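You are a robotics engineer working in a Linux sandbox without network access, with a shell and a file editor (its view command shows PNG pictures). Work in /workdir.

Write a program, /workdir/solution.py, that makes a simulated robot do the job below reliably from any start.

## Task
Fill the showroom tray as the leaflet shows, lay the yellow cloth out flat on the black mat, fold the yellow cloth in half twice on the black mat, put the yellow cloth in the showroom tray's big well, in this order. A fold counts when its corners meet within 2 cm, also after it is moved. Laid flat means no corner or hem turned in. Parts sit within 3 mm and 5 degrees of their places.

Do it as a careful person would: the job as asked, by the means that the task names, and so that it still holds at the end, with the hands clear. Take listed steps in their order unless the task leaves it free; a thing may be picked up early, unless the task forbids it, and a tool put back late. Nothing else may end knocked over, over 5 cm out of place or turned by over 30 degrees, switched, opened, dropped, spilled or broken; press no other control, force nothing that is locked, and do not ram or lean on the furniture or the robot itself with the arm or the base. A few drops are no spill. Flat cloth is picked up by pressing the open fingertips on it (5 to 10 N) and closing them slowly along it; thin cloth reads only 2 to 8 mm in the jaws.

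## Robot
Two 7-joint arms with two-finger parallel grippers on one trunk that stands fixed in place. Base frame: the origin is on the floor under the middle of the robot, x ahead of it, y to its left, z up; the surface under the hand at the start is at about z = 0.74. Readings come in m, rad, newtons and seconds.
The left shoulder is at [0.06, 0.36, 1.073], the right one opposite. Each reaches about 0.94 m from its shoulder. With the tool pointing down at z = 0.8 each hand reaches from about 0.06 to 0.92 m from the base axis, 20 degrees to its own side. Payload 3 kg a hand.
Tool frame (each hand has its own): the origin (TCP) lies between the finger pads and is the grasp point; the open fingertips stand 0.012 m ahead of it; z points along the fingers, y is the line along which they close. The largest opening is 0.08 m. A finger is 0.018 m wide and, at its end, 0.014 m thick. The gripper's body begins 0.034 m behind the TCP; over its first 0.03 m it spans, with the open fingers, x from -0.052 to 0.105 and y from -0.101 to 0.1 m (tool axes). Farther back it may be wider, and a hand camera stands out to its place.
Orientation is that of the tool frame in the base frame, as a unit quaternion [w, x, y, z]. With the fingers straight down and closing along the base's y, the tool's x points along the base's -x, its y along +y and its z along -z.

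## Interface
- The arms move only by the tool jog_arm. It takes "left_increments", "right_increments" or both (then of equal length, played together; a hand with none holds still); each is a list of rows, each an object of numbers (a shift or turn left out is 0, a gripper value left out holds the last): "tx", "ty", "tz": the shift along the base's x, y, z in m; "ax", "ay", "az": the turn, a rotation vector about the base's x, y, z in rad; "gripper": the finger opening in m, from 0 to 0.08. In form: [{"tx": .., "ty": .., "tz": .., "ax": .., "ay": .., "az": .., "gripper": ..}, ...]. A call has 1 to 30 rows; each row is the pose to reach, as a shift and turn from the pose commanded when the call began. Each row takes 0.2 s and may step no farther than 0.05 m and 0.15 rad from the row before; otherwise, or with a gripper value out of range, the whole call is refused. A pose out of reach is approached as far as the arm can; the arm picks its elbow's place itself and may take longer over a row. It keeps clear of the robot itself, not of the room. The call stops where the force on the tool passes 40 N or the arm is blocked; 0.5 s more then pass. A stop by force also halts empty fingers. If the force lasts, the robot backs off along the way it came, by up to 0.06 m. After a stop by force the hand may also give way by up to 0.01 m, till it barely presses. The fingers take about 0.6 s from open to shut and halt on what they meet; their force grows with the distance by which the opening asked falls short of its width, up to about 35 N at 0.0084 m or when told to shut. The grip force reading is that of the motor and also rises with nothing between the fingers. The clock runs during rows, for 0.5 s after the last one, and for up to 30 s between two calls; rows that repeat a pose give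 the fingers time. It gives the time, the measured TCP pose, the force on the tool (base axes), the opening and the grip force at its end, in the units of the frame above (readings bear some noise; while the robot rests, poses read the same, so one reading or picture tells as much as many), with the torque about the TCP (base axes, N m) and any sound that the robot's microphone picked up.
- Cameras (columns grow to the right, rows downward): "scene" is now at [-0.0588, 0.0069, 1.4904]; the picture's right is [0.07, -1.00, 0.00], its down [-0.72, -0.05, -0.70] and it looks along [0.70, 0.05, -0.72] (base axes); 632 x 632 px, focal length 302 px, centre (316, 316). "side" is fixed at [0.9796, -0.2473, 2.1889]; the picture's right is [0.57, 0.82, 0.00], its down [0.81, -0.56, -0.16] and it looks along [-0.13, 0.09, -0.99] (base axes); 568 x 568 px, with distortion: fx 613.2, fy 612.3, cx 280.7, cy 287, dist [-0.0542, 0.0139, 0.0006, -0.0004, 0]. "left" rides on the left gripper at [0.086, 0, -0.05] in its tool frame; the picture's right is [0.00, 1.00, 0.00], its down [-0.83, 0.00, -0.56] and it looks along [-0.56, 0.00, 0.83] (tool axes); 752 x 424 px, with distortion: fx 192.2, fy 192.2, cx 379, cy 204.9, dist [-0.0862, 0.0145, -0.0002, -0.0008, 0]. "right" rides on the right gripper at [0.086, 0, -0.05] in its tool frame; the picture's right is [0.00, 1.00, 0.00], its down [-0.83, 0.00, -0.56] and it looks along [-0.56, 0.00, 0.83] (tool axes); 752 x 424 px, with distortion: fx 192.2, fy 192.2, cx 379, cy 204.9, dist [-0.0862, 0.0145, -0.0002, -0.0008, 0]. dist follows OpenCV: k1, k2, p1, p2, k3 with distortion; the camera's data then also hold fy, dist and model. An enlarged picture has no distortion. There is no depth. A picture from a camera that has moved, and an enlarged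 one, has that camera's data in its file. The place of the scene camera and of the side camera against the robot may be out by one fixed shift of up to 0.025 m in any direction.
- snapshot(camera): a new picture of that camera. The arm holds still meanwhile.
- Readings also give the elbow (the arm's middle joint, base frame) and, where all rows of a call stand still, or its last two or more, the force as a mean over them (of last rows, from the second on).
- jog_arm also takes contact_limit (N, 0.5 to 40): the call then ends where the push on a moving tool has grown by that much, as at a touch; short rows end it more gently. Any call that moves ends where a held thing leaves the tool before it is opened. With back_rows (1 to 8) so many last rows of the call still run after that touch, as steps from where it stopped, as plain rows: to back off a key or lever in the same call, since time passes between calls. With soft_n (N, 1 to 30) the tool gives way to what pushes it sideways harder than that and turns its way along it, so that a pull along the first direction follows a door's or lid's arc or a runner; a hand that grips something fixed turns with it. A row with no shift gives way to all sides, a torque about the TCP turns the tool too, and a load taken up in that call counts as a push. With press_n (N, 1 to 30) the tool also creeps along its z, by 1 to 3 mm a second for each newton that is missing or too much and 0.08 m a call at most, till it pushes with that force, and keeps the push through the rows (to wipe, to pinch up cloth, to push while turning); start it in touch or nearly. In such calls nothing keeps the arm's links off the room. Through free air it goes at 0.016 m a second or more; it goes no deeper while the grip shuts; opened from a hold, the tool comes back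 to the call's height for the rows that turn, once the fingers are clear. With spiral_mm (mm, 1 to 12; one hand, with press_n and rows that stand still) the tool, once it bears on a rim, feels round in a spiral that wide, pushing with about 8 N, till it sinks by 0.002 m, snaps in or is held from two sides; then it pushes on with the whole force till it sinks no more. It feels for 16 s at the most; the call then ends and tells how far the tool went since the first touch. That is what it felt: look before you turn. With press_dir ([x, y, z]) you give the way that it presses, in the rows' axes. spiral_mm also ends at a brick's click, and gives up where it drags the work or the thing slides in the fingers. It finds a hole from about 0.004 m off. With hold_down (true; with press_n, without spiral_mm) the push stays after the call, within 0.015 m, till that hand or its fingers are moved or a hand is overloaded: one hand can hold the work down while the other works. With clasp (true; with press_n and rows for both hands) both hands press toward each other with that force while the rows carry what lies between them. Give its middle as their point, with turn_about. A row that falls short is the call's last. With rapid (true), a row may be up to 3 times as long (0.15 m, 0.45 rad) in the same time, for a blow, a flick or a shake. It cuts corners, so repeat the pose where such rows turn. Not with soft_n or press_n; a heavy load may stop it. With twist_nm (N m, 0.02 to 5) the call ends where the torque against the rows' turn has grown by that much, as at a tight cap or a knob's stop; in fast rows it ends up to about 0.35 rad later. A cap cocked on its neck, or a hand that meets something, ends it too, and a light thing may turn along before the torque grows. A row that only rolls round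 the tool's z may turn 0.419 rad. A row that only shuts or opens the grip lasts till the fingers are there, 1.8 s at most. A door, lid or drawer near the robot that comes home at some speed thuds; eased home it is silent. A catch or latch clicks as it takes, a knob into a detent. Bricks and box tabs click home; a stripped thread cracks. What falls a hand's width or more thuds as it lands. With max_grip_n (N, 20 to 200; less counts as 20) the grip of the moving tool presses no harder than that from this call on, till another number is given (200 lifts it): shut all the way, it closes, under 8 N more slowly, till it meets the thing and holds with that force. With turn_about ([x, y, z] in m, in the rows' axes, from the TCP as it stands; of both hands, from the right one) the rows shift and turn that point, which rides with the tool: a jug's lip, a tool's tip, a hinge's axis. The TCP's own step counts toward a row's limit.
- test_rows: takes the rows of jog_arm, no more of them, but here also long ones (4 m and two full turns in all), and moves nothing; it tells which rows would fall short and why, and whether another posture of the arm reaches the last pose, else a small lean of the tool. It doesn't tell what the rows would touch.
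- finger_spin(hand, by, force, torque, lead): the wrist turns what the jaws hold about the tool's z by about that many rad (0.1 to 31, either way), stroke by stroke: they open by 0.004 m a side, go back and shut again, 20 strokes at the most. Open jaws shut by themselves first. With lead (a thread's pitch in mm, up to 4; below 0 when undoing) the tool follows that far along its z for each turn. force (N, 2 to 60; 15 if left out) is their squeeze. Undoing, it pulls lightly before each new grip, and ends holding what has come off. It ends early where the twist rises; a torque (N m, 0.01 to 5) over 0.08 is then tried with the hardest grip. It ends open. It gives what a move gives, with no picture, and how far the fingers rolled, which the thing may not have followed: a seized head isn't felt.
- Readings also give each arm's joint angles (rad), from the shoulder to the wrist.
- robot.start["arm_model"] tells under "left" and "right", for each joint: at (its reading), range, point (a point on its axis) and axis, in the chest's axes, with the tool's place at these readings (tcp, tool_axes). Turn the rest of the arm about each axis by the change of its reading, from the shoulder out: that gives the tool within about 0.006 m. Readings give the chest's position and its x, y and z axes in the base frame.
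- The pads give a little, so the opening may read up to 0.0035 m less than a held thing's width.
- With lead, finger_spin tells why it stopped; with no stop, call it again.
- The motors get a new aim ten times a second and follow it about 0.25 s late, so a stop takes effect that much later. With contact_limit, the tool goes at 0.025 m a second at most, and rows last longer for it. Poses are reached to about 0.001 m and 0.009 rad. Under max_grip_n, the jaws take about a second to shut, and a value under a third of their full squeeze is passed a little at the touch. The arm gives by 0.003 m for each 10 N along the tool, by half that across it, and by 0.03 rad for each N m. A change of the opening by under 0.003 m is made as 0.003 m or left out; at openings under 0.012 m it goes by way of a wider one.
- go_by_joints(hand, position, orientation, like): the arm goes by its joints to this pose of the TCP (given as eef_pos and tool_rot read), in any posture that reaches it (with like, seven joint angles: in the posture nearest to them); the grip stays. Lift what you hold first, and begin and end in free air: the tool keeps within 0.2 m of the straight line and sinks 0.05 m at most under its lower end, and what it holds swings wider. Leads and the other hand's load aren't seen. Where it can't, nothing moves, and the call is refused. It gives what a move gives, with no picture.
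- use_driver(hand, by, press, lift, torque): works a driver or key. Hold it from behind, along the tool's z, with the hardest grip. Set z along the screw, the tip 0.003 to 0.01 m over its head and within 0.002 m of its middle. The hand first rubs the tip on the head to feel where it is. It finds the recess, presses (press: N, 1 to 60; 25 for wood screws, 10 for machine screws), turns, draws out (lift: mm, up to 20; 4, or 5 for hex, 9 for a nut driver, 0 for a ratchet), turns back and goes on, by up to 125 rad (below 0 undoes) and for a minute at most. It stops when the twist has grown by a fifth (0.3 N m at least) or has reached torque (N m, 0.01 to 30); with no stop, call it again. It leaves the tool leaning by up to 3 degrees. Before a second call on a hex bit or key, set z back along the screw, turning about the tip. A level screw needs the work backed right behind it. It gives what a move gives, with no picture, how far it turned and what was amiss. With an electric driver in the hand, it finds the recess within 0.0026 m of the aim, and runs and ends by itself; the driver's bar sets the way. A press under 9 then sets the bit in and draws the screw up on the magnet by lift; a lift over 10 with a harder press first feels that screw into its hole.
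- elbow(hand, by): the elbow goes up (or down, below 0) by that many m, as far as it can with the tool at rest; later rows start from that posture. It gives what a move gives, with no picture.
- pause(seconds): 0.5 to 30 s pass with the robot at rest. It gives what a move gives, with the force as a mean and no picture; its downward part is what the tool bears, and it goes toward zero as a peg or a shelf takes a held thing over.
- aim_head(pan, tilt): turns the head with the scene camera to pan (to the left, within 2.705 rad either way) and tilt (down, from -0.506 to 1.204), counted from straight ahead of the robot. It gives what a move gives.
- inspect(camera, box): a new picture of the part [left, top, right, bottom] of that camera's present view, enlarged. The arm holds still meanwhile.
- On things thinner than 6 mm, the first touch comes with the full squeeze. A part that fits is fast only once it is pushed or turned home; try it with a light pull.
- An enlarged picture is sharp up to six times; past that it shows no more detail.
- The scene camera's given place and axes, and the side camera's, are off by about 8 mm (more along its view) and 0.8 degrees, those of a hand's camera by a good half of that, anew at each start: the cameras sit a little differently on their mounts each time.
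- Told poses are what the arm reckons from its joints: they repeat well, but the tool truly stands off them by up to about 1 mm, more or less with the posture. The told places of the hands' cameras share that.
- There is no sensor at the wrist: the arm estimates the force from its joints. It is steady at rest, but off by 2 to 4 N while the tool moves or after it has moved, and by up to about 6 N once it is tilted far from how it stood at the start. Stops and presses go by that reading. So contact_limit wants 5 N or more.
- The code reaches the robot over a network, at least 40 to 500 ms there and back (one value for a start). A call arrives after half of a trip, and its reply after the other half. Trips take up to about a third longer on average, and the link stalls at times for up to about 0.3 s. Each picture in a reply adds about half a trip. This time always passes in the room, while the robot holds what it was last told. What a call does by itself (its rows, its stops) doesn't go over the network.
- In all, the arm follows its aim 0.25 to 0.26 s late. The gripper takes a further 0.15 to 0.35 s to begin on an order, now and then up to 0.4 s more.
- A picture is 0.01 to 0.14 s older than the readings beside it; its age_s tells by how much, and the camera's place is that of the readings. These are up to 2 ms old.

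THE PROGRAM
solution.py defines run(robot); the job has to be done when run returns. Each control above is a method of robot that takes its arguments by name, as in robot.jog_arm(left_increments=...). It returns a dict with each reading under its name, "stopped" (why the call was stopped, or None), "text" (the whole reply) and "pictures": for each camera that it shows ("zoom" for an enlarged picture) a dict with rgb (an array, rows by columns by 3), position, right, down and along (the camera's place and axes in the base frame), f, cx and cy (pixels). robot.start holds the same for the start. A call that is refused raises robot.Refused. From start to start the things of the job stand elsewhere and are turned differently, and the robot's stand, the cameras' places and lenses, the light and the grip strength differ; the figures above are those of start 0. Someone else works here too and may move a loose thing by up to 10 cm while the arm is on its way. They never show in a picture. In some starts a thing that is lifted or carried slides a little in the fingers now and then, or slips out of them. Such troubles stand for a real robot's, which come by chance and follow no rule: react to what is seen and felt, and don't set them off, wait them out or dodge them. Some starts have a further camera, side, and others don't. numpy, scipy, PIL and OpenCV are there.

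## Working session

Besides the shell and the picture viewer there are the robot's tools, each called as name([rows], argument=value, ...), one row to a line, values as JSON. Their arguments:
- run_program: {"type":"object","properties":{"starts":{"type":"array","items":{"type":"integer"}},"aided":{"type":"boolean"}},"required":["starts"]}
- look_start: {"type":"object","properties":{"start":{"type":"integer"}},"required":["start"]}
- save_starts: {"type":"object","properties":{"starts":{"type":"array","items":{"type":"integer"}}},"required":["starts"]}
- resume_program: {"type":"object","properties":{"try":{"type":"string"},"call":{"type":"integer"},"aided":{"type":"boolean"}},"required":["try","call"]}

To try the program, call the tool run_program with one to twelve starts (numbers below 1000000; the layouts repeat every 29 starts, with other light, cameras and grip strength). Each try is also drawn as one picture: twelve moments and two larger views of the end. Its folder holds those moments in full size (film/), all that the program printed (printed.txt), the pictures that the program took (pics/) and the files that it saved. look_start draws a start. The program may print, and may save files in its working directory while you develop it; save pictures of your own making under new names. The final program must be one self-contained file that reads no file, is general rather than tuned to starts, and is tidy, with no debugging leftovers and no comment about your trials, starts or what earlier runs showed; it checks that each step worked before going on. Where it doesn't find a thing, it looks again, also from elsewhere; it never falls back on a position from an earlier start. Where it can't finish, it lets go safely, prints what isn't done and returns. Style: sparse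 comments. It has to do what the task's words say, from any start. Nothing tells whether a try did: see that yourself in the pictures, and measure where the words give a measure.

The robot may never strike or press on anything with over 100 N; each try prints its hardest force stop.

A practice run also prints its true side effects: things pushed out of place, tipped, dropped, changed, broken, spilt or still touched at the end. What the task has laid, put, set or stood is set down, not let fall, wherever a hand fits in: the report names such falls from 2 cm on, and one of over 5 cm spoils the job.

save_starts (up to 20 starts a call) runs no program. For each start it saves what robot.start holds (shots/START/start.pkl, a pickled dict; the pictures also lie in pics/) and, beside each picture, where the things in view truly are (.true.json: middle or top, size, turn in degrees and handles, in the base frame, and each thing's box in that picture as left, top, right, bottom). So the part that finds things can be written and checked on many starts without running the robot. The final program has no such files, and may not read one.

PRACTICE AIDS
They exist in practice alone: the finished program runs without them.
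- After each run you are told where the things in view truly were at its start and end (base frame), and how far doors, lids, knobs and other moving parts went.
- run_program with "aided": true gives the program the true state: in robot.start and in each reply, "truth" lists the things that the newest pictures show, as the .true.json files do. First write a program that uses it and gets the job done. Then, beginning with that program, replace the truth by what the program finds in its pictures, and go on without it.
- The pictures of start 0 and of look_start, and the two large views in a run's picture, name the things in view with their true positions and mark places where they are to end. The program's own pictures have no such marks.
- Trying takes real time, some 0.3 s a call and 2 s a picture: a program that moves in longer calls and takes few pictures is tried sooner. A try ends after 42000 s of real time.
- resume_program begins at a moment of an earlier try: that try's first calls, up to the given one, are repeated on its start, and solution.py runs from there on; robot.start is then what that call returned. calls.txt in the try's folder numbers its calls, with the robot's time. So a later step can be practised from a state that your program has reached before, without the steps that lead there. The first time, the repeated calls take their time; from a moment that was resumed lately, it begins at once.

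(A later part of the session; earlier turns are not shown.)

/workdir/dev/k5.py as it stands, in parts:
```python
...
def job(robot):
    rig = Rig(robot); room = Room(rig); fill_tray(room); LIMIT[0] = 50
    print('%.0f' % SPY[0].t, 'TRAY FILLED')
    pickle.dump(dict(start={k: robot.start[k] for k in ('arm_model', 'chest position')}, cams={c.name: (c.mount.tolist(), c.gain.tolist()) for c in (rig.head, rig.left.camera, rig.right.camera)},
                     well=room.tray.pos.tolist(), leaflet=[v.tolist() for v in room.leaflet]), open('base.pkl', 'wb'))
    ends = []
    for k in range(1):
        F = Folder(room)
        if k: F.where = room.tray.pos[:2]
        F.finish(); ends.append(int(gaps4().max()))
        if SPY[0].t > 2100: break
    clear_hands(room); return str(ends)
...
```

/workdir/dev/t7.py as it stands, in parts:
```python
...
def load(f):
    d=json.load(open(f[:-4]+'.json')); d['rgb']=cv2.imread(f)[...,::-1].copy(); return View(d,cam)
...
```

```bash
cd /workdir; cat src/d_tray.py
```

```text
# ---------------------------------------------------------------- filling the tray

PITCHES = np.array([0, 0.2, 0.35, 0.5, 0.65, 0.8])
IN_HAND = np.array([0.003, 0.0003, 0.003, 0.005, 0.01, 0.005])
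PIVOTED = np.array([0.008, 0.0003, 0.008, 0.005, 0.2, 0.005])


def turns_of(kind):
    return np.arange(24) * math.pi / 12 if kind.round else np.arange(4) * math.pi / 2


def span(kind, turn):
    """Width between the jaws when the hand is turned by this against the thing."""
    core = kind.half[:2] - kind.radius
    return 0.019 if kind is BOTTLE else round(2 * (kind.radius + core @ np.abs(along(turn))[::-1]), 4)


def hold_poses(arm, kind, pos, yaw):
    """Hand poses for an upright thing, by turn and pitch; low things are held clear of the pockets' rims."""
    turn, pitch = np.meshgrid(turns_of(kind), PITCHES, indexing='ij')
    if kind.tall:
        ahead, rise = 0 * pitch, kind.half[2] - (0.012 if kind is PACK else 0.007) + 0 * pitch
    else:
        ahead = 0.006 * pitch * np.cos(pitch) - TIP * np.sin(pitch)
        rise = kind.rim + 0.0008 - kind.half[2] + 0.009 * np.sin(pitch) + TIP * np.cos(pitch)
    yaw = yaw + turn
    return arm.unwrap(np.stack([pos[0] + ahead * np.cos(yaw), pos[1] + ahead * np.sin(yaw), pos[2] + rise,
                                yaw, pitch, 0 * yaw], -1))


def mismatch(part, goal):
    """Distance and turn of a part against its place."""
    period = {PACK: math.pi, WATCH: 2 * math.pi}.get(part.kind, 1e-9)
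    return norm(part.pos - goal.pos), abs(wrap(part.yaw - goal.yaw, period))


def next_feeler(tries):
    """Where the pocket most likely is, given these (offset, height) misses; close to it a part sinks into the chamfer."""
    if not tries:
        return np.zeros(2)
    spots = 0.001 * lattice(np.arange(-5, 5.1, 0.5), np.arange(-4, 4.1, 0.5))
    offsets, heights = map(np.array, zip(*tries))
    off = np.abs(spots[:, None] - offsets).max(-1)
    rims = heights + np.clip(0.0024 - off, 0, 0.0018)
    rims -= rims.sum(1, keepdims=True) / (len(tries) + 1)
    cost = ((spots / [0.002, 0.0016]) ** 2).sum(1) + np.minimum((rims / 0.0006) ** 2, 5).sum(1) + 8 * (off < 0.0009).sum(1)
    return spots[np.argmin(cost)]


def failures(failed, arm, poses):
    """How often this arm has already failed at about these poses."""
    return sum(np.linalg.norm((poses - pose) * [1, 1, 1, 0.03, 0.03, 0], axis=-1) < 0.012
               for other, pose in failed if other is arm)


class Holds:
    """The ways in which a hand may hold a part at one place: their merits, and the loose parts in their way."""

    def __init__(self, room, arm, part, place, skew, margin, failed):
        self.arm, self.part, self.place, self.skew = arm, part, place, skew
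        self.poses = poses = hold_poses(arm, part.kind, place.pos, place.yaw + skew)
        self.openings = np.array([span(part.kind, turn + skew) + margin for turn in turns_of(part.kind)])
        gaps = {}
        for opening in set(self.openings):
            rows = self.openings == opening
            for owner, gap in room.gaps(arm, poses[rows], opening, [p for p in room.parts if p is not part]).items():
                gaps.setdefault(owner, np.zeros(poses.shape[:2]))[rows] = gap.reshape(-1, len(PITCHES))
        slack = np.minimum(arm.slack(poses), arm.slack(raised(poses, 0.09)))
        slack[np.linalg.norm(poses[..., :2] - room.berth(room.rig.other(arm))[:2], axis=-1) < 0.26] = -1
        blocked = np.array([gap <= 0.002 for gap in gaps.values()])
        loose = np.array([owner is not None and not owner.placed for owner in gaps])
        nearest = np.where(blocked, 0.008, list(gaps.values())).min(0, initial=0.008)
        merit = nearest + 0.3 * np.minimum(slack, 0.03) - 0.006 * PITCHES
        merit -= 0.4 * failures(failed, arm, poses) + 1.5 * (arm.bend(poses) < 0.1)
        self.merit = np.where((slack > 0.004) & ~blocked[~loose].any(0), merit, -np.inf)
        self.owners, self.blocked = [owner for owner, free in zip(gaps, loose) if free], np.moveaxis(blocked[loose], 0, -1)

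    def ways(self, put=None):
        """The best hold for each set of blockers, best first; with put, holds that serve at both places."""
        merit, blocked = self.merit[:, None], self.blocked[:, None]
        if put:
            index = np.arange(len(merit))
            alike = (index[:, None] - index) % {PACK: 2, WATCH: 4}.get(self.part.kind, 1) == 0
            swing = np.abs(self.poses[:, None, :, 3] - put.poses[..., 3])
            merit = np.where(alike[..., None], merit + put.merit - 0.001 * swing, -np.inf)
            blocked = blocked | put.blocked
        merit, ways = merit - blocked.sum(-1), {}
        for i, j, p in zip(*np.unravel_index(np.argsort(-merit, axis=None)[:np.isfinite(merit).sum()], merit.shape)):
            crowd = tuple(itertools.compress(self.owners, blocked[i, j, p]))
            if crowd not in ways:
                hands = [(self.arm, holds.poses[k, p], holds.openings[k]) for holds, k in ((self, i), (put, j)) if holds]
                width = span(self.part.kind, turns_of(self.part.kind)[i])
                ways[crowd] = Move(merit[i, j, p], crowd, hands, self.arm, self.part, width, self.skew, put and put.place)
            if not crowd:
                break
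        return list(ways.values())

    def free(self, put=None):
        return next((move for move in self.ways(put) if not move.crowd), None)


Move = collections.namedtuple('Move', 'merit crowd hands arm part width skew goal')


class Filler:
    def __init__(self, room):
        self.room, self.rig = room, room.rig
        tray = room.tray

        def place(kind, colour, xy):
            return Thing(kind, colour, tray.world(at(xy, kind.half[2])), tray.yaw - math.pi / 2)

        self.steps = [[place(CHARGER, 'blue', ring) for ring in RINGS[:4]],
                      [place(WATCH, colour, POCKETS[colour]) for colour in ORDER],
                      [place(PACK, colour, SLOTS[colour]) for colour in ORDER],
                      [place(BOTTLE, 'sky', RINGS[4])]]
        self.yard = cv2.convexHull(np.array([part.pos[:2] for part in room.parts], np.float32))
        self.failed, self.vacated, self.checked = [], [], None

    # -- planning

    def final(self, place):
        return any(place in step for step in self.steps)

    def holds(self, arm, part, place=None, skew=0):
        return Holds(self.room, arm, part, place or part, skew, 0.006 if self.final(place) else 0.011, self.failed)

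    def grips(self, part):
        """The holds of both hands; askew to the part's sides only where no square one reaches it."""
        for size in (0, 0.2, 0.4, 0.6) * (not part.fallen):
            found = [self.holds(arm, part, skew=skew) for arm in self.rig.arms[::-1] for skew in {size, -size}]
            found = [holds for holds in found if np.isfinite(holds.merit).any()]
            if found or part.kind.round:
                return found
        return []

    def spots(self, part):
        """Free places, the best first: the big well for tall parts, else roomy ones on the table."""
        room, height = self.room, part.kind.half[2]
        low, high = self.yard.min((0, 1)), self.yard.max((0, 1))
        spots = [at(xy, room.table + height) for xy in
                 itertools.product(np.arange(low[0], high[0], 0.02), np.arange(low[1], high[1], 0.02))
                 if cv2.pointPolygonTest(self.yard, tuple(map(float, xy)), True) > 0.01 and room.off_mat(xy) > 0.005]
        spots += list(room.tray.world(lattice((-0.055, 0), (-0.055, 0, 0.055), [height])))
        others = [other for other in room.parts if other is not part]

        def merit(spot):
            far = [(norm((other.pos - spot)[:2]), other) for other in others]
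            if min(d for d, _ in far) < 0.048 or norm((spot - part.pos)[:2]) < 0.005:
                return -1
            clash = [d for d, other in far if not other.placed and other.kind.tall != part.kind.tall]
            return min(clash + [0.14]) + 0.3 * min(0.08, *(d for d, _ in far)) - 0.03 * norm(spot - part.pos) + \
                0.2 * (part.kind.tall and self.in_well(spot))

        def visits(spot):
            return sum(name == str(part) and norm((pos - spot)[:2]) < 0.03 for name, pos in self.vacated)

        return sorted((spot for spot in spots if merit(spot) > 0), key=lambda spot: visits(spot) - merit(spot))

    def in_well(self, pos):
        return np.abs((pos - self.room.tray.pos) @ self.room.tray.rot)[:2].max() < 0.085

    def aside(self, part, put=None, spared=()):
        """A move to a free spot, clear of the spared hand poses, from which the right hand gets the part (to put)."""
        right = self.rig.right
        yaws = [0.0] if part.kind.round else np.arange(0, math.pi * (1 + (part.kind is WATCH)), math.pi / 6)
        for take in self.grips(part):
            moves, tried = [], set()
            for rank, spot in enumerate(self.spots(part) if take.free() else []):
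                for place in (Thing(part.kind, part.colour, spot, yaw) for yaw in yaws):
                    if any(self.room.gaps(hand, pose, opening, [place])[place][0] < 0.006
                           for hand, pose, opening in spared):
                        continue
                    move = take.free(self.holds(take.arm, part, place, take.skew))
                    then = move and next(iter(self.holds(right, part, place).ways(put)), None)
                    if then and not (put and then.crowd):
                        moves.append(move._replace(merit=move.merit + max(then.merit, -0.01) - 0.0002 * rank))
                        tried.add(rank)
                if len(tried) >= (1 if self.in_well(spot) else 5):
                    break
            if moves:
                return max(moves, key=lambda move: move.merit)
        return None

    def clear(self, move, spared=(), depth=0):
        """A move that takes away one of the parts that block this one."""
        spared = [*spared, *move.hands]
        found = next(filter(None, (self.aside(blocker, spared=spared) for blocker in move.crowd)), None)
        if found or depth > 1:
            return found
        ways = [way for blocker in move.crowd for take in self.grips(blocker) for way in take.ways()
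                if way.crowd and move.part not in way.crowd]
        ways = sorted(ways, key=lambda way: -way.merit)[:3]
        return next(filter(None, (self.clear(way, spared, depth + 1) for way in ways)), None)

    def crosswise(self, part):
        """Hand poses and widths for a fallen part, with the jaws across it and first near its top."""
        kind, top = part.kind, part.rot[:, 2]
        sides = [(unit(np.cross(UP, top)), span(kind, 0))] if kind.round else \
            [(part.rot[:, k], 2 * kind.half[k]) for k in np.argsort(np.abs(part.rot[2, :2])) if abs(part.rot[2, k]) < 0.75]
        for end, (side, width), rise, pitch, sign in itertools.product(
                (1, 0, -1), sides, (0, 0.006, 0.011), (0, -0.25, -0.35, 0.3, 0.55), (1, -1)):
            ahead = unit(np.cross(UP, sign * side))
            rot = np.c_[ahead, sign * side, np.cross(ahead, sign * side)]
            grip = part.pos + end * top * (kind.half[2] - 0.01) - rise * rot[:, 2]
            grip[2] = max(grip[2], self.room.floor(grip[:2]) + 0.017)
            yield np.r_[grip, tool_angles(rot @ rot_vec([0, pitch, 0]), 0)], width

    def righting(self, move, tips, spots):
        """The move, ended at a free spot where the part stands (tip 0) or lies with its top toward the shoulder."""
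        room, part, (arm, start, opening) = self.room, move.part, move.hands[0]
        rot, others = tool_rot(start[3:]), [other for other in room.parts if other is not part]
        ahead, _, down = part.rot[:, 2] @ rot
        for tip, spot, turn in itertools.product(tips, spots, (0, 0.5, -0.3, 0.75, 1.0, 2.0, 3.0)):
            pitch = wrap(math.atan2(ahead, -down) + tip)
            if not -0.4 < pitch < (0.8 if tip else 1.4) or pitch > 0.8 and not 0 < turn <= 1 or \
                    tip and (turn > 1 or self.in_well(spot) or any(norm(other.pos - spot) < 0.075 for other in others)):
                continue
            angles = arm.azimuth(spot) + arm.side * turn + math.pi * (tip < 0), pitch, 0
            swing = tool_rot(angles) @ rot.T
            goal = Thing(part.kind, part.colour, spot).rest(swing @ part.rot, room.floor(spot[:2]))
            end = arm.unwrap(np.r_[goal.pos + swing @ (start[:3] - part.pos), angles])
            if arm.slack(end) > 0.03 and not failures(self.failed, arm, end) and room.gap(arm, end, opening, others)[0] > 0.003:
                ended = move._replace(hands=[move.hands[0], (arm, end, opening)], goal=goal)
                if self.carriage(ended, start):
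                    return ended
        return None

    def raising(self, part):
        """A move that stands a fallen part up; else one that lays it handier, or clears the way to it."""
        room, moves = self.room, []
        others, spots = [other for other in room.parts if other is not part], self.spots(part)
        for (pose, width), arm in itertools.product(self.crosswise(part), self.rig.arms[::-1]):
            start, opening = arm.unwrap(pose), width + 0.011 + 0.02 * abs(pose[5])
            if min(arm.slack([start, raised(start, 0.09)])) > 0.004 and failures(self.failed, arm, start) < 2:
                gaps = room.gaps(arm, start, opening, others)
                crowd = tuple(other for other in others if gaps[other][0] < 0.002)
                moves += [Move(0, crowd, [(arm, start, opening)], arm, part, width, 0, None)] * bool(gaps[None][0] > 0.001)
        lowest, highest = (0.01, 1) if part.kind.tall else (0.008, 0.0125)
        high = [move for move in moves if lowest < (move.hands[0][1][:3] - part.pos) @ part.rot[:, 2] < highest]
        tries = [(move, [0]) for move in high] + [(move, [-QUARTER, QUARTER]) for move in moves if part.kind.tall]
        found = next(filter(None, (self.righting(move, tips, spots) for move, tips in tries if not move.crowd)), None)
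        blocked = {move.crowd: move for move in moves[::-1] if move.crowd}
        return found or next(filter(None, (self.clear(blocked[crowd]) for crowd in sorted(blocked, key=len))), None)

    def plan(self, goals):
        right, options = self.rig.right, []
        for part in self.room.parts:
            goal = next((goal for goal in goals if (goal.kind, goal.colour) == (part.kind, part.colour)), None)
            if goal and not part.placed and not part.fallen and (part.button_known or part.kind is not WATCH):
                put = self.holds(right, part, goal)
                options += [(way.merit, way, None) for way in self.holds(right, part).ways(put)]
                options += [(way.merit - 1.1 - 0.3 * (way.arm is not right), way, put) for take in self.grips(part)
                            for way in take.ways()]
                options += [(way.merit - 3, way, None) for way in put.ways() if way.crowd]
        for _, way, put in sorted(options, key=lambda option: -option[0])[:25]:
< truncated lines 259-262 >
...(part) for part in self.room.parts
                 if part.kind.tall and not part.placed and not self.in_well(part.pos))
        return next((move for move in moves if move and self.in_well(move.goal.pos)), None)

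    # -- looking

    def close_view(self, arm, part):
        return arm.camera.zoom(part.world(cube([0, 0, 0], part.kind.half + 0.012)))

    def read_button(self, watch):
        """Turn the watch head's frame so that its button is on the +x side."""
        room, arm = self.room, self.rig.right
        room.park(self.rig.left)
        sights = sorted(((side, swing) for side in (0, math.pi) for swing in (0, 0.5, -0.5)),
                        key=lambda s: abs(s[1]) + 0.5 * math.cos(watch.yaw + sum(s) - arm.azimuth(watch.pos)))
        for side, swing in sights:
            eye = watch.pos + at(0.15 * along(watch.yaw + side + swing), 0.17)
            line = np.linspace(watch.pos, eye, 40)[:20]
            if any(box_gap((line - part.pos) @ part.rot, -part.kind.half, part.kind.half).min() < 0.01
                   for part in room.parts if part.kind.tall):
                continue
            if not room.aim(arm, watch.pos, [eye]):
                continue
            view, seen = self.close_view(arm, watch), copy.copy(watch)
            others = [part for part in room.parts if part is not watch]
            fit([seen], [view], others, reaches=(0.005, 0.003, 0.002, 0.001, 0.001))
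            if seen.support < 0.4:
                return False
            side = button_side(view, seen, others)
            if side:
                watch.rot, watch.button_known = seen.rot @ rot_z(math.pi * (side < 0)), True
                return True
        return True

    def strays(self, arm):
        """The loose parts that the hand's camera should show, but that are no longer where they were."""
        room, view, gone = self.room, arm.camera.snap(), []
        for part in room.parts:
            others = [other for other in room.parts if other is not part]
            pixels = view.project(part.world(part.kind.skin))
            if part.placed or norm(part.pos - view.eye) > 0.3 or not view.sees(pixels, 5).all() or \
                    sample(hidden_mask(view, part, others), pixels).mean() > 0.25:
                continue
            for close in (False, True):
                seen = copy.copy(part)
                fit([seen], [self.close_view(arm, part) if close else view], others, reaches=(0.004, 0.002, 0.001))
                if seen.support > 0.2 and norm(seen.pos - part.pos) < 0.006:
                    break
            else:
                gone.append(part)
        return gone

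    def refind(self, parts):
        room = self.room
        room.parts = [part for part in room.parts if part not in parts]
        missing = room.survey([(part.kind, part.colour) for part in parts], [part.pos[:2] for part in parts])
        if missing:
            raise Trouble('not found: ' + ', '.join(str(Thing(kind, colour, UP)) for kind, colour in missing))
        for old, new in itertools.product(parts, room.parts):
            if old.placed and str(old) == str(new) and not new.fallen and norm(new.pos - old.placed.pos) < 0.003:
                new.rot, new.sunk, new.placed = old.rot, old.sunk, old.placed

    # -- moving

    def carriage(self, move, start):
        """The lowest free way for the part, held at this pose, to its goal."""
        room, part, load = self.room, move.part, copy.copy(move.part)
        rot = tool_rot(start[3:])
        load.pos, load.rot = (part.pos - start[:3] - 0.007 * part.kind.tall * UP) @ rot, rot.T @ part.rot
        _, end, opening = move.hands[1]
        heights = room.table + end[2] - room.floor(move.goal.pos[:2]) + np.array([0.02, 0.028, 0.037, 0.044, 0.055, 0.075, 0.1])
        others = [other for other in room.parts if other is not part]
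        return room.route(move.arm, start, end, heights[heights > start[2] + 0.003], opening, others, load)

    def take(self, move):
        """Grip the part; tell the way to its goal if that worked."""
        room, arm, part = self.room, move.arm, move.part
        _, pose, opening = move.hands[0]
        way = self.carriage(move, pose)
        if not way or not room.travel(arm, level(pose, room.table + 0.105), opening):
            note('no way', bool(way))
            self.failed += [(arm, pose), (arm, move.hands[1][1])][:2 - bool(way)]
            return None
        gone = [] if self.checked is part else self.strays(arm)
        before, others = copy.copy(part), [other for other in room.parts if other is not part]
        fit([part], [self.close_view(arm, part)], others, reaches=(0.006, 0.004, 0.002, 0.001, 0.001))
        self.checked = part if gone else None
        if part.support < 0.35 or gone:
            note('gone', *gone, part.support)
            self.refind(set(gone) | ({part} if part.support < 0.35 else set()))
            return None
        turn = part.rot @ before.rot.T
        if norm(part.pos - before.pos) > 0.003 or abs(heading(turn[:, 0])) > 0.1:
            note('moved', part.pos - before.pos)
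            return None
        pose = np.r_[part.pos + turn @ (pose[:3] - before.pos), pose[3] + heading(turn[:, 0]), pose[4:]]
        if arm.go(level(pose, arm.pos[2] - 0.004), pose, speed=0.05, contact_limit=8):
            arm.grip(0.0, rows=1, max_grip_n=25)
            if move.width - 0.005 < arm.width < opening - 0.008:
                return [level(pose, way[0][2]), *way[1:]]
            note('bad grip', arm.width)
        self.let_go(arm, opening)
        self.failed.append((arm, pose))
        self.refind([part])
        return None

    def drag(self, part):
        """Draw a lying part that no hold reaches into the open, under the fingertips; tell whether a hand got to it."""
        room, others = self.room, [other for other in self.room.parts if other is not part]
        shift = 0.04 * unit((room.tray.pos[:2] if self.in_well(part.pos) else self.yard.mean((0, 1))) - part.pos[:2])
        top, angles = at(part.pos, 2 * part.pos[2] - part.lowest + 0.005), lattice(SIXTHS, (0, 0.3, 0.6), [0])
        for arm in self.rig.arms[::-1]:
            poses = arm.unwrap(np.c_[top - TIP * tool_rot(angles)[..., 2], angles])
            spare = np.min([np.minimum(arm.slack(some), room.gap(arm, some, 0.003, others))
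                            for some in (poses, moved(poses, shift), raised(poses, 0.09))], axis=0)
            pose = poses[np.argmax(np.minimum(spare, 0.01) - 0.005 * angles[:, 1])]
            room.park(self.rig.other(arm))
            if spare.max() > 0.003 and room.travel(arm, raised(pose, 0.09), 0.003):
                note('drag', part, pose, shift)
                if arm.go(pose, speed=0.05, contact_limit=8):
                    arm.go(*[pose] * 8, moved(pose, shift), speed=0.02, press_n=7, press_dir=[0, 0, -1])
                self.let_go(arm, 0.003)
                self.refind([part])
                return True
        return False

    def let_go(self, arm, opening):
        arm.grip(opening, rows=3)
        for _ in range(3):
            if arm.go(raised(arm.pose, 0.02), level(arm.pose, max(self.room.table + 0.115, arm.pos[2] + 0.03)), speed=0.12):
                break

    def look_in_hand(self, arm, part):
        """See how the held part has slid or swung between the fingers."""
        view, seen = self.close_view(arm, part), copy.copy(part)
        fit([seen], [view], play=IN_HAND, frame=arm.rot, reaches=(0.008, 0.006, 0.004, 0.002, 0.001, 0.001))
        if part.kind.tall and seen.support < 0.55:
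            guesses = []
            for swing, slide in itertools.product((0, 0.3, -0.3, 0.6, -0.6, 0.9, -0.9, 1.2, -1.2), (0.011, 0)):
                guess, turn = copy.copy(part), rot_vec(swing * arm.rot[:, 1])
                guess.pos, guess.rot = arm.pos + turn @ (part.pos - arm.pos) + slide * arm.rot[:, 2], turn @ part.rot
                guesses.append(guess)
            swung = best_fit(guesses, [view], (), PIVOTED, arm.rot)
            if swung.support > seen.support + 0.1:
                seen, part.rot = swung, swung.rot
        note('in hand', part, seen, arm)
        slide, sight = (seen.pos - part.pos) * (seen.support > 0.35), (part.pos - view.eye) / norm((part.pos - view.eye)[:2])
        # One view tells little about how far off a small part is.
        slide -= sight * np.clip(slide[:2] @ sight[:2], -0.002, 0.002) * (not part.kind.tall)
        part.pos = part.pos + slide * ramp(np.array([norm(slide[:2])] * 2 + [abs(slide[2])]), 0.0012, 0.0025)

    def lower(self, arm, part, goal):
        """Bring the held part down into its place; tell whether it went in, feeling about if it meets a rim."""
        pose, before, tries = arm.pose, arm.pos, []
        foot = part.pos + (goal.rot[:, 2] - part.rot[:, 2]) * part.kind.half[2] * self.final(goal)
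        offset = (foot - arm.pos) @ arm.rot * [1, 0, 1]
        while len(tries) < 12:
            feeler = next_feeler(tries)
            pose[:3] = goal.pos - tool_rot(pose[3:]) @ offset + rot_z(pose[3]) @ at(feeler, 0)
            above = raised(pose, part.kind.rim + 0.003)
            if tries:
                arm.go(level(arm.pose, max(arm.pos[2] + 0.002, above[2])), speed=0.03)
            if arm.go(level(pose, max(arm.pos[2] - 0.003, above[2])), above, speed=0.05, contact_limit=8):
                arm.go(pose, speed=0.012, contact_limit=6)
            note('lowered', part, arm.pos - pose[:3], feeler * 1000)
            height = arm.pos[2] - pose[2]
            if arm.lost or height < 0.55 * part.kind.rim or not self.final(goal):
                return True
            tries.append((feeler + ((arm.pos - pose[:3]) @ rot_z(pose[3]))[:2], height - part.kind.rim))
            if len(tries) > 1 and min(excess for _, excess in tries) > 0.005:
                break
        part.pos = part.pos + arm.pos - before
        return False

    def carry(self, arm, part, way):
        """Take the held part along this way; tell whether it got there."""
        width, offset, turn = arm.width, (part.pos - arm.pos) @ arm.rot, arm.rot.T @ part.rot
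        arrived = arm.go(way[0], speed=0.05) and arm.go(*way[1:], speed=0.06 if part.kind.tall else 0.11)
        part.pos, part.rot, part.sunk = arm.pos + arm.rot @ offset, arm.rot @ turn, 0.0
        if not arrived and not arm.lost and arm.width > width - 0.005:
            arm.go(raised(arm.pose, self.room.table + part.kind.half[2] - part.pos[2]), speed=0.03, contact_limit=7)
        return arrived and arm.width > width - 0.005

    def follow_tray(self, measured=None):
        riders = [part for part in self.room.parts if part is not measured and self.room.off_tray(part.pos[:2]) < 0]
        self.room.follow_tray(riders + [goal for step in self.steps for goal in step])

    def make(self, move):
        room, arm, part, goal = self.room, move.arm, move.part, move.goal
        way = self.take(move)
        if not way:
            return
        origin, opening, place = copy.copy(part), max(arm.width + 0.008, move.hands[1][2]), goal
        part.placed = False
        self.vacated.append((str(part), origin.pos))
        for _ in range(4):
            if not self.carry(arm, part, way):
                note('carry failed', part, arm.width, self.rig.last['stopped'])
                self.failed += [(arm, move.hands[1][1])] * (not arm.lost)
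                self.let_go(arm, move.hands[0][2])
                self.refind([part])
                return
            self.look_in_hand(arm, part)
            held = move._replace(hands=[(arm, arm.pose, opening)])
            rescue = part.rot[:, 2] @ place.rot[:, 2] < 0.99 and self.righting(held, [0, -QUARTER, QUARTER], self.spots(part))
            if rescue:
                note('move', rescue)
                place, way = rescue.goal, self.carriage(rescue, arm.pose)
                continue
            if self.lower(arm, part, place):
                break
            place, way = origin, way[::-1]
        self.let_go(arm, opening)
        part.pos, part.rot = place.pos.copy(), place.rot @ rot_z(move.skew / 2)
        part.sunk = (room.tray.pos[2] + part.kind.rim + 0.001) * self.final(place)
        fit([part], [self.close_view(arm, part)], room.parts, reaches=(0.006, 0.005, 0.003, 0.002, 0.001, 0.001))
        note('set down', part, place, mismatch(part, place))
        play = 0.0027 + 0.0018 * part.kind.tall
        if self.final(goal) and (place is not goal or mismatch(part, goal)[0] > 0.8 * play):
            self.follow_tray(part)
        off, turned = mismatch(part, goal)
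        if part.support < 0.3:
            self.refind([part])
        elif self.final(goal) and off < play and turned < 0.075:
            part.placed = goal

    def unseated(self):
        """The placed parts that a look from above no longer shows in their places."""
        room, gone = self.room, []
        self.follow_tray()
        views = [view for spot in ((0.17, -0.04), (0, -0.12))
                 for view in room.look_down(self.rig.right, room.tray.world(at(spot, 0))[:2], 0.14, 0.26 * UP)]
        for part in room.parts:
            seen = copy.copy(part)
            fit([seen], views, [other for other in room.parts if other is not part], reaches=(0.004, 0.002, 0.001))
            note('check', seen, part.placed)
            if seen.support < 0.15 or mismatch(seen, part.placed)[0] > 0.004 + 0.002 * part.kind.tall:
                gone.append(part)
        return gone

    def next_move(self, goals):
        due = [part for part in self.room.parts if part.kind is goals[0].kind and not part.placed]
        watches = [part for part in due if part.kind is WATCH and not part.fallen]
        move = next(filter(None, (self.raising(part) for part in self.room.parts if part.fallen)), None)
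        if not move and not any(watch.button_known for watch in watches):
            lost = [watch for watch in watches if not self.read_button(watch)]
            if lost:
                return self.refind(lost)
        move = move or self.plan(goals) or next(filter(None, map(self.aside, watches)), None)
        if not move and not any(self.drag(part) for part in due if part.fallen or not part.kind.tall):
            raise Trouble(f'no way to get at the {goals[0]}')
        return move

    def fill(self):
        for _ in range(60):
            filled = [part.placed for part in self.room.parts]
            goals = next(filter(None, ([goal for goal in step if goal not in filled] for step in self.steps)), None)
            if not goals:
                gone = self.unseated()
                if gone:
                    self.refind(gone)
                if all(part.placed for part in self.room.parts):
                    return
                continue
            move = self.next_move(goals)
            if move:
                self.room.park(self.rig.other(move.arm))
                note('move', move)
                self.make(move)
        raise Trouble('the tray is not filled')
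```

```bash
cd /workdir; sed -n '/def look_down/,/def calibrate/p' src/c_room.py; sed -n '/^def best_fit/,/^def find_tray/p' src/b_see.py; ls runs/125_start238/pics | tail -36 | grep png | tr '\n' ' '
```

```text
    def look_down(self, arm, spot, half, over=0.3 * UP):
        target = at(spot, self.table)
        back = at(unit(arm.shoulder[:2] - target[:2]), 0)
        if self.aim(arm, target, [target + over + back * d for d in (0, 0.05, 0.1, 0.18, 0.26)], opening=0.08):
            return [arm.camera.zoom(cube(target, [half, half, 0]))]
        return []

    def find_tray(self):
        """Find the tray, and from several sides of it the right camera's mount error."""
        rig, arm = self.rig, self.rig.right
        balance(rig.head.whole or rig.head.snap())
        self.park(rig.left)
        for spot in ((0.74, -0.33), (0.72, -0.15), (0.6, -0.4), (0.7, 0.05)):
            self.aim(arm, at(spot, self.table), [at(spot, self.table + 0.32) - [0.1, 0, 0]])
            balance(arm.camera.snap())
            self.tray = find_tray(arm.camera.whole, self.table, tray_kind(FLOORS.values()))
            if self.tray:
                break
        else:
            raise Trouble('the tray was not found')
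        self.tray.pos[2] = self.table + TRAY_FLOOR
        self.leaflet = self.tray.world([0.255, 0, 0]), self.tray.rot @ [-0.9, 0, 0.44]
        views = [arm.camera.whole]
        self.tray.pos[2] = self.touch(arm, self.tray.world([0, -0.02, 0]), self.tray.yaw - math.pi / 2)
        self.table = self.tray.pos[2] - TRAY_FLOOR
        for marks, turn, out in ((FLOORS, 0, 0.03), (LABELS, 0, 0.04), (LABELS, -1, 0.06), (FLOORS, -1, 0.12),
                                 (FLOORS, -2, 0.12), (FLOORS, -2, -0.01), (FLOORS, -3, 0.1), (LABELS, -3, 0.06)):
            row, yaw = self.tray.world([mark[0] for mark in marks.values()]).reshape(-1, 3), self.tray.yaw + turn * QUARTER
            eye = row.mean(0) + at(out * along(yaw), 0.18)
            if self.aim(arm, row.mean(0), [eye - [back, 0, 0] for back in (0, 0.02, 0.05)], yaws=yaw + np.array([0, -0.3, 0.3])):
                views.append(arm.camera.zoom(row + cube([0, 0, 0], 0.012)[:, None]))
        self.tray.kind = tray_kind([*FLOORS.values(), *LABELS.values()])
        fit([self.tray], views, cameras=[arm.camera], reaches=(0.012, 0.012, 0.008, 0.005, 0.003, 0.002, 0.001, 0.001))
        if self.tray.support < 0.7:
            raise Trouble('the tray could not be measured')

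    def follow_tray(self, riders):
        """Measure the tray again; if it has slid, the riders go along with it."""
        arm, old = self.rig.right, copy.copy(self.tray)
        covered = {(part.kind, part.colour) for part in self.parts if self.off_tray(part.pos[:2]) < 0}
        seen = copy.copy(old)
        seen.kind = tray_kind([PLATE] + [marks[colour] for kind, marks in ((WATCH, FLOORS), (PACK, LABELS))
                                         for colour in ORDER if (kind, colour) not in covered])
        views = self.look_down(arm, old.world(at(PLATE_MIDDLE, 0))[:2], 0.18)
        fit([seen], views, self.parts, reaches=(0.012, 0.008, 0.005, 0.003, 0.002, 0.001))
        if seen.support < 0.5:
            seen = find_tray(arm.camera.snap(), self.table, seen.kind)
            if seen is None:
                return
            seen.pos[2] = old.pos[2]
            fit([seen], views, reaches=(0.005, 0.003, 0.002, 0.001))
        note('tray', seen, old)
        if np.linalg.norm(seen.world(PLATE[0]) - old.world(PLATE[0]), axis=1).max() > 0.0028:
            for thing in [self.tray, *riders]:
                thing.pos, thing.rot = seen.world((thing.pos - old.pos) @ old.rot), seen.rot @ old.rot.T @ thing.rot

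    def touch(self, arm, spot, yaw):
        """The height of the surface at this spot, by feel."""
        pose = arm.unwrap(np.r_[spot + (TIP + 0.035) * UP, yaw, 0, 0])
        self.travel(arm, pose, 0.04)
        arm.go(raised(pose, -0.027), speed=0.025, contact_limit=6)
        for _ in range(3):
            before = arm.pos[2]
            arm.grip(0.04, rows=6, press_n=6)
            if before - arm.pos[2] < 0.002:
                break
        height = arm.pos[2] - TIP
        arm.go(raised(pose, 0.05), opening=0.08)
        return height

    def find_leaflet(self):
        arm, views = self.rig.right, []
        for side in (-0.1, 0.02, -0.04, 0.1):
            if self.aim(arm, self.tray.world([0.1, side, 0]), [self.tray.world([0.1, side, 0.28])],
                        yaws=self.tray.yaw + np.array([-1.3, 1.3])):
                views.append(arm.camera.snap())
            found = len(views) > 1 and find_leaflet(views[-2:], self.tray, self.table)
            if found:
                self.leaflet = found
                return

    def survey(self, wanted, near=()):
        """Find the wanted parts afresh: near these places, then beside the tray, then all over the table."""
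        origin = self.tray.pos[:2]
        rounds = [[xy + side for xy in near for side in ((0.04, 0.03), (-0.04, -0.03))],
                  origin + [(0.17, 0.17), (0.15, 0.32), (0.05, 0.34), (-0.05, 0.33), (-0.03, 0.17)],
                  origin + [(0.07, 0.2), (0, 0), (0.17, -0.02), (0.07, -0.12), (0, 0.46), (0.18, 0.44), (0.1, 0.6)]]
        wanted, views, spots = list(wanted), [], []
        for stops in rounds:
            for spot in stops:
                views += self.look_over(spot)
                spots.append(spot)
            for kind, colour in dict.fromkeys(wanted * bool(views)):
                box = np.min(spots, axis=0) - 0.13, np.max(spots, axis=0) + 0.13
                for part in find_parts(kind, colour, views, self.floor, box, self.parts, wanted.count((kind, colour))):
                    if part.fallen or part.support < 0.55 or \
                            sum(view.sees(view.project(part.world(kind.skin))).all() for view in views) < 1 + kind.tall:
                        close = [view for over in ((0.06, 0, 0.26), (-0.06, 0.07, 0.26), (-0.06, -0.07, 0.26))
                                 for view in self.look_over(part.pos[:2], 0.08, np.array(over))]
                        views, box = views + close, (part.pos[:2] - 0.03, part.pos[:2] + 0.03)
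                        part = next(iter(find_parts(kind, colour, close or views, self.floor, box, self.parts)), None)
                    if part:
                        if part.fallen and kind is PACK:
                            label_up(views, part)
                        self.parts.append(part)
                        wanted.remove((kind, colour))
            if not wanted:
                break
        for part in self.parts:
            seen = copy.copy(part)
            fit([seen], views, [other for other in self.parts if other is not part], reaches=(0.003, 0.002, 0.001))
            if seen.support > 0.5 and not part.placed:
                part.pos, part.rot = seen.pos, seen.rot
        return wanted

    def look_over(self, spot, half=0.11, over=0.3 * UP):
        """A view from above, by the right hand where it gets there."""
        for arm in self.rig.arms[::-1]:
            if norm(spot - arm.shoulder[:2]) < 0.93:
                self.park(self.rig.other(arm))
                views = self.look_down(arm, spot, half, over)
                if views:
                    return views
        return []

    def calibrate(self):
def best_fit(guesses, views, others, play=ON_TABLE, frame=np.eye(3)):
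    for thing in guesses:
        reaches = (0.014, 0.009, 0.005, 0.003, 0.002, 0.001)[2 * (not thing.kind.tall and play is not LOOSE):]
        fit([thing], views, others, play, frame, reaches=reaches)
        if thing.support > 0.72:
            break
    return max(guesses, key=lambda thing: thing.support)


def find_parts(kind, colour, views, floor, box, others=(), count=1):
    """The best supported upright things of that kind and colour within the box (low and high corner)."""
    cell = 0.0015
    grid = mesh(box[0] - 0.03, box[1] + 0.03, cell)
    heights = {PACK: (0.006, 0.03, 0.058), BOTTLE: (0.006, 0.05)}.get(kind, (2 * kind.half[2] - 0.001,))
    total, seen = np.zeros(grid.shape[:2]), np.zeros(grid.shape[:2])
    for view, height in itertools.product(views, heights):
        pixels = view.project(np.dstack([grid, floor(grid) + height]))
        shown = view.sees(pixels) & (sample(hand_mask(view), pixels) == 0)
        total += sample(tint(view, colour), pixels) * shown
        seen += shown
    plan = (total / np.maximum(seen, len(heights))).astype(np.float32)
    offsets = (np.stack(np.mgrid[-22:23, -22:23], -1) * cell)
    yaws = [0.0] if kind.round else np.arange(0, math.pi, math.pi / 18)
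    scores = []
    for yaw in yaws:
        gap = rim_distance(offsets @ rot_z(yaw)[:2, :2], kind.half, kind.radius)
        inside = (gap < 0) & (gap > (-0.003 if kind is WATCH else -1))
        around = (gap > 0.002) & (gap < 0.007) | (gap < -0.005) & ~inside
        scores.append(cv2.filter2D(plan, -1, inside / inside.sum() - (0.5 if kind.tall else 1) * around / around.sum()))
    score = np.max(scores, axis=0)
    score[(grid < box[0]).any(-1) | (grid > box[1]).any(-1)] = 0
    for other in others:
        score[np.linalg.norm(grid - other.pos[:2], axis=-1) < 0.02] = 0
    found = []
    for _ in range(count + 2):
        peak = np.unravel_index(np.argmax(score), score.shape)
        if score[peak] < 0.08:
            break
        near = np.linalg.norm(grid - grid[peak], axis=-1)
        guesses = [(grid[peak], rot_z(yaws[np.argmax([s[peak] for s in scores])]))]
        spot = near < (0.06 if kind.tall else 0.03)
        middle = np.average(grid, axis=(0, 1), weights=plan ** 2 * spot)
        guesses += postures(POSTURES.get(kind, []), middle)
        thing = best_fit([Thing(kind, colour, at(xy, 0)).rest(rot, floor(xy)) for xy, rot in guesses], views, others)
        thing.rest(thing.rot, floor(thing.pos[:2]))
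        if thing.support < 0.55 + 0.1 * kind.tall and (plan * spot).sum() * cell ** 2 > 0.0001 + 0.0004 * kind.tall:
            guesses = [(thing.pos, thing.rot)] + guesses + postures(LEANS[kind], middle)
            leaning = best_fit([Thing(kind, colour, at(xy, 0)).rest(rot, floor(xy[:2]) + 0.01) for xy, rot in guesses],
                               views, others, LOOSE)
            if leaning.support > thing.support + 0.12 and leaning.lowest > floor(leaning.pos[:2]) - 0.012:
                thing = leaning
        score[near < 0.02] = 0
        if thing.support > 0.4 and all(norm(thing.pos - t.pos) > 0.02 for t in found):
            found.append(thing)
        if sum(t.support > 0.65 for t in found) >= count:
            break
    return sorted(found, key=lambda t: -t.support)[:count]


def label_up(views, pack):
    """Turn a fallen pack's frame so that its z points to the end with the white strip."""
    strip, vote = lattice((-0.004, 0.004), [0.011], np.linspace(0.014, 0.024, 6)), 0.0
    for view, face in itertools.product(views, (-1, 1)):
        pixels = view.project(pack.world([strip * [1, face, end] for end in (1, -1)]))
        facing = face * unit(view.eye - pack.pos) @ pack.rot[:, 1]
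        if facing > 0.15 and view.sees(pixels).all() and not sample(hand_mask(view), pixels).any():
            vote += facing * np.diff(sample(tint(view, pack.colour), pixels).mean(1))[0]
    if vote + 0.01 * pack.rot[2, 2] < 0:
        pack.rot = pack.rot @ rot_vec([math.pi, 0, 0])


def calibrate(camera, views, parts, floor):
    """Find a camera's mount error from parts whose places are known."""
    packs = [part for part in parts if part.kind is PACK]
    shifts = [pack.pos - seen.pos for pack in packs for seen in
              find_parts(PACK, pack.colour, views[:1], floor, (pack.pos[:2] - 0.06, pack.pos[:2] + 0.06))]
    if shifts:
        camera.mount[:3] += np.median(shifts, axis=0) @ views[0].told_rot
    copies = [copy.copy(part) for part in parts]
    for used in (views[:1], views):
        fit(copies, used, copies, play=FIXED, cameras=[camera], reaches=(0.01, 0.007, 0.005, 0.003, 0.002, 0.001))
    return np.percentile([part.support for part in copies], 75) > 0.5


def button_side(view, watch, others):
    """+1 if the watch head's button is on its +x side, -1 if opposite, 0 if this view doesn't tell."""
    side = 1 if (view.eye - watch.pos) @ watch.rot[:, 0] > 0 else -1
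    spot = np.array([[0, y, z] for y in (-0.001, 0, 0.001) for z in (-0.0012, -0.0004, 0.0004)])
    pixels = view.project(watch.world([(spot + [0.016, y, 0]) * [side, side, 1] for y in (0.007, -0.007, -0.001)]))
    if not view.sees(pixels, 2).all() or sample(hidden_mask(view, watch, others), pixels).any():
        return 0
    button, *plain = sample(tint(view, watch.colour), pixels).mean(1)
    if min(plain) < 0.4:
        return 0
    return side if button < 0.5 * min(plain) else -side if button > 0.8 * min(plain) else 0


def find_leaflet(views, tray, table):
    """A point on the leaning leaflet behind the tray and its normal, from where two views agree."""
    greys = [cv2.GaussianBlur(view.rgb.mean(-1).astype(np.float32), (0, 0), 0.008 * view.focal[0]) for view in views]
    across, up = np.meshgrid(np.linspace(-0.1, 0.16, 50), np.linspace(0.02, 0.2, 30))

    def plane(p):
        return at(tray.world([p[0], 0, 0]), table), rot_z(tray.yaw + p[1]) @ rot_vec([0, p[2], 0])

    def discord(p):
        foot, axes = plane(p)
        pixels = [view.project(foot + across[..., None] * axes[:, 1] + up[..., None] * axes[:, 2]) for view in views]
        shown = np.all([view.sees(px) & (sample(hand_mask(view), px) == 0) for view, px in zip(views, pixels)], axis=0)
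        if shown.sum() < 400:
            return 0.0
        return -np.corrcoef([sample(grey, px)[shown] for grey, px in zip(greys, pixels)])[0, 1]

    guess = min(itertools.product(np.arange(0.26, 0.42, 0.01), np.arange(-0.24, 0.25, 0.06), (0.35, 0.5)), key=discord)
    best = optimize.minimize(discord, guess, method='Nelder-Mead')
    foot, axes = plane(best.x)
    return (foot, -axes[:, 0]) if best.fun < -0.8 else None
217_zoom.png 226_zoom.png 228_zoom.png 230_zoom.png 233_zoom.png 235_zoom.png 237_zoom.png 239_zoom.png 241_zoom.png 243_zoom.png 245_zoom.png 248_zoom.png 250_zoom.png 252_zoom.png 254_zoom.png 257_zoom.png 259_zoom.png 261_zoom.png 
```

```bash
cd /workdir; python3 - <<'E'
import cv2, numpy as np, json
tiles=[]
for n in (226,228,230,233,235,237,239,241,243,245,248,250):
    d=json.load(open(f'runs/125_start238/pics/{n}_zoom.json')); im=cv2.imread(f'runs/125_start238/pics/{n}_zoom.png')
    q=(np.array([0.622,-0.254,0.759])-d['position'])@np.array([d['right'],d['down'],d['along']]).T
    cv2.circle(im,(int(q[0]/q[2]*d['f']+d['cx']),int(q[1]/q[2]*d['f']+d['cy'])),5,(0,255,0),2)
    s=min(420/im.shape[1],330/im.shape[0]); im=cv2.resize(im,None,fx=s,fy=s); t=np.zeros((330,420,3),np.uint8); t[:im.shape[0],:im.shape[1]]=im
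    cv2.putText(t,str(n),(4,18),0,0.6,(0,0,255),2); tiles.append(t)
cv2.imwrite('/tmp/p238.png',np.vstack([np.hstack(tiles[i:i+4]) for i in range(0,12,4)]))
E
grep -n -A12 "^POSTURES\|^def postures" src/b_see.py | head -50; sed -n '/^def tint/,/^def [a-su-z]/p' src/b_see.py; grep -n "^TINTS\|^COLOURS\|^HUES" -A6 src/b_see.py; cat dev/off.py | head -40
```

```text
116:POSTURES = {PACK: [(tip, SIXTHS[:6], 0) for tip in ((0, 0, 0), (QUARTER, 0, 0), (0, QUARTER, 0))],
117-            BOTTLE: [((0, 0, 0), [0], 0)] + [((QUARTER, 0, 0), SIXTHS, z) for z in (-0.012, 0.004, -0.026)]}
118-LEANS = {PACK: [(tip, SIXTHS, 0) for tip in ((0.7, 0, 0), (0, 0.7, 0))], BOTTLE: [((0.8, 0, 0), SIXTHS, -0.012)],
119-         WATCH: [(tip, SIXTHS, 0) for tip in ((0.5, 0, 0), (0, 0.5, 0))], CHARGER: [((0.5, 0, 0), SIXTHS, 0)]}
120-
121-# The tray's frame has its origin on the floor of the big well, with the rings ahead.
122-ORDER = ('red', 'orange', 'purple', 'green')
123-POCKETS = {colour: np.array([0.132, -0.133 + 0.062 * k]) for k, colour in enumerate(ORDER)}
124-SLOTS = {colour: np.array([0.068 - 0.044 * k, -0.1355]) for k, colour in enumerate(ORDER)}
125-RINGS = [np.array([0.21, 0.06 - 0.05 * k]) for k in range(5)]
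126-TRAY_FLOOR, PLATE_MIDDLE, PLATE_HALF = 0.008, np.array([0.0815, -0.04]), (0.1685, 0.128)
127-FLOORS = {colour: (solid(0.015, 0.012, 0, [(0, 0)], POCKETS[colour]), colour, 1, []) for colour in ORDER}
128-SLOT_WALLS = [solid(*half, 0, [(0, 0), (0.014, 0)], side * np.array(middle)) for side in (-1, 1)
--
346:def postures(choices, middle):
347-    rots = [(rot_z(yaw) @ rot_vec(tip), z) for tip, turns, z in choices for yaw in turns]
348-    return [(middle - z * rot[:2, 2], rot) for rot, z in rots]
349-
350-
351-def best_fit(guesses, views, others, play=ON_TABLE, frame=np.eye(3)):
352-    for thing in guesses:
353-        reaches = (0.014, 0.009, 0.005, 0.003, 0.002, 0.001)[2 * (not thing.kind.tall and play is not LOOSE):]
354-        fit([thing], views, others, play, frame, reaches=reaches)
355-        if thing.support > 0.72:
356-            break
357-    return max(guesses, key=lambda thing: thing.support)
358-
def tint(view, colour):
    """How plainly each pixel shows that colour, from 0 to 1."""
    if 'hsv' not in view.tints:
        rgb, gain = cv2.GaussianBlur(view.rgb / np.float32(255), (0, 0), 0.6), view.camera.gain.astype(np.float32)
        white = np.where(rgb > 0.95, rgb * gain, np.inf).min(-1, keepdims=True)
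        view.tints['hsv'] = cv2.split(cv2.cvtColor(np.minimum(rgb * gain, white), cv2.COLOR_RGB2HSV))
    if colour not in view.tints:
        h, s, v = view.tints['hsv']
        if colour == 'dark':
            plain = -0.6 * np.log(v + 0.03)
        else:
            hue, spread, low, high = COLOURS[colour]
            near = ramp(np.abs(wrap(h - hue, 360)), 1.3 * spread, 0.7 * spread)
            pale = colour in ('blue', 'sky')
            plain = ramp(near * s * v, low, high) if pale else near * ramp(s, low, high) * ramp(v, 0.07, 0.16)
        view.tints[colour] = plain.astype(np.float32)
    return view.tints[colour]


def sample(image, pixels):
6:COLOURS = {'red': (0, 11, 0.2, 0.5), 'orange': (25, 12, 0.2, 0.55), 'yellow': (51, 15, 0.14, 0.42),
7-           'green': (130, 35, 0.14, 0.42), 'purple': (272, 24, 0.18, 0.45),
8-           'blue': (216, 33, 0.03, 0.14), 'sky': (203, 33, 0.03, 0.14)}
9-
10-
11-def ramp(v, low, high):
12-    return np.clip((v - low) / (high - low), 0, 1)
import json,glob,sys,pickle,os,time
sys.path.insert(0,'/workdir')
for _f in sorted(glob.glob('/workdir/src/*.py')): exec(compile(open(_f).read(),_f,'exec'))
from dev.mont import mont
from dev.truth import things as true_things
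np.set_printoptions(precision=4,suppress=True,linewidth=170)
class FakeCam:
    def __init__(s,name): s.name=name; s.mount=np.zeros(6); s.gain=np.ones(3); s.arm=None if name=='scene' else name
def unpack(d,cams):
    v=View.__new__(View); vars(v).update({k:x for k,x in d.items() if k not in('png','name','mount','gain')})
    v.rgb=cv2.imdecode(d['png'],1); v.tints={}
    v.camera=cams.setdefault(d['name'],FakeCam(d['name'])); v.saved=(d['mount'],d['gain']); v.camera.mount,v.camera.gain=d['mount'].copy(),d['gain'].copy(); return v
def views_of(run):
    cams={}
    return [(t,unpack(d,cams)) for t,d in pickle.load(open(f'/workdir/runs/{run}/views.pkl','rb'))],cams
def draw(v,things,crop=None):
    im=v.rgb[...,::-1].copy(); S=16
    for t in things:
        for pts in [e[0] for e in t.kind.edges]+t.kind.bodies[1:]:
            h=cv2.convexHull((v.project(t.world(pts))*S).astype(np.int32)); cv2.polylines(im,[h],True,(0,255,255),1,cv2.LINE_AA,4)
    c=cv2.findContours(hand_mask(v),0,1)[0]; cv2.drawContours(im,c,-1,(255,0,255),1)
    return im
KINDS={'pack':PACK,'head':WATCH,'charger':CHARGER,'bottle':BOTTLE}
def truth_parts(ts):
    out=[]
    for t in ts:
        k=KINDS.get(t['name'].split()[-1])
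        if k:
            p=np.array(t['centre']); 
            if t.get('tilt',0)==0 and abs(p[2]-0.74-k.half[2])<0.0011: p[2]=0.74+k.half[2]
            out.append(Thing(k,{CHARGER:'blue',BOTTLE:'sky'}.get(k,t['name'].split()[0]),p,math.radians(t['yaw'])))
    return out
```

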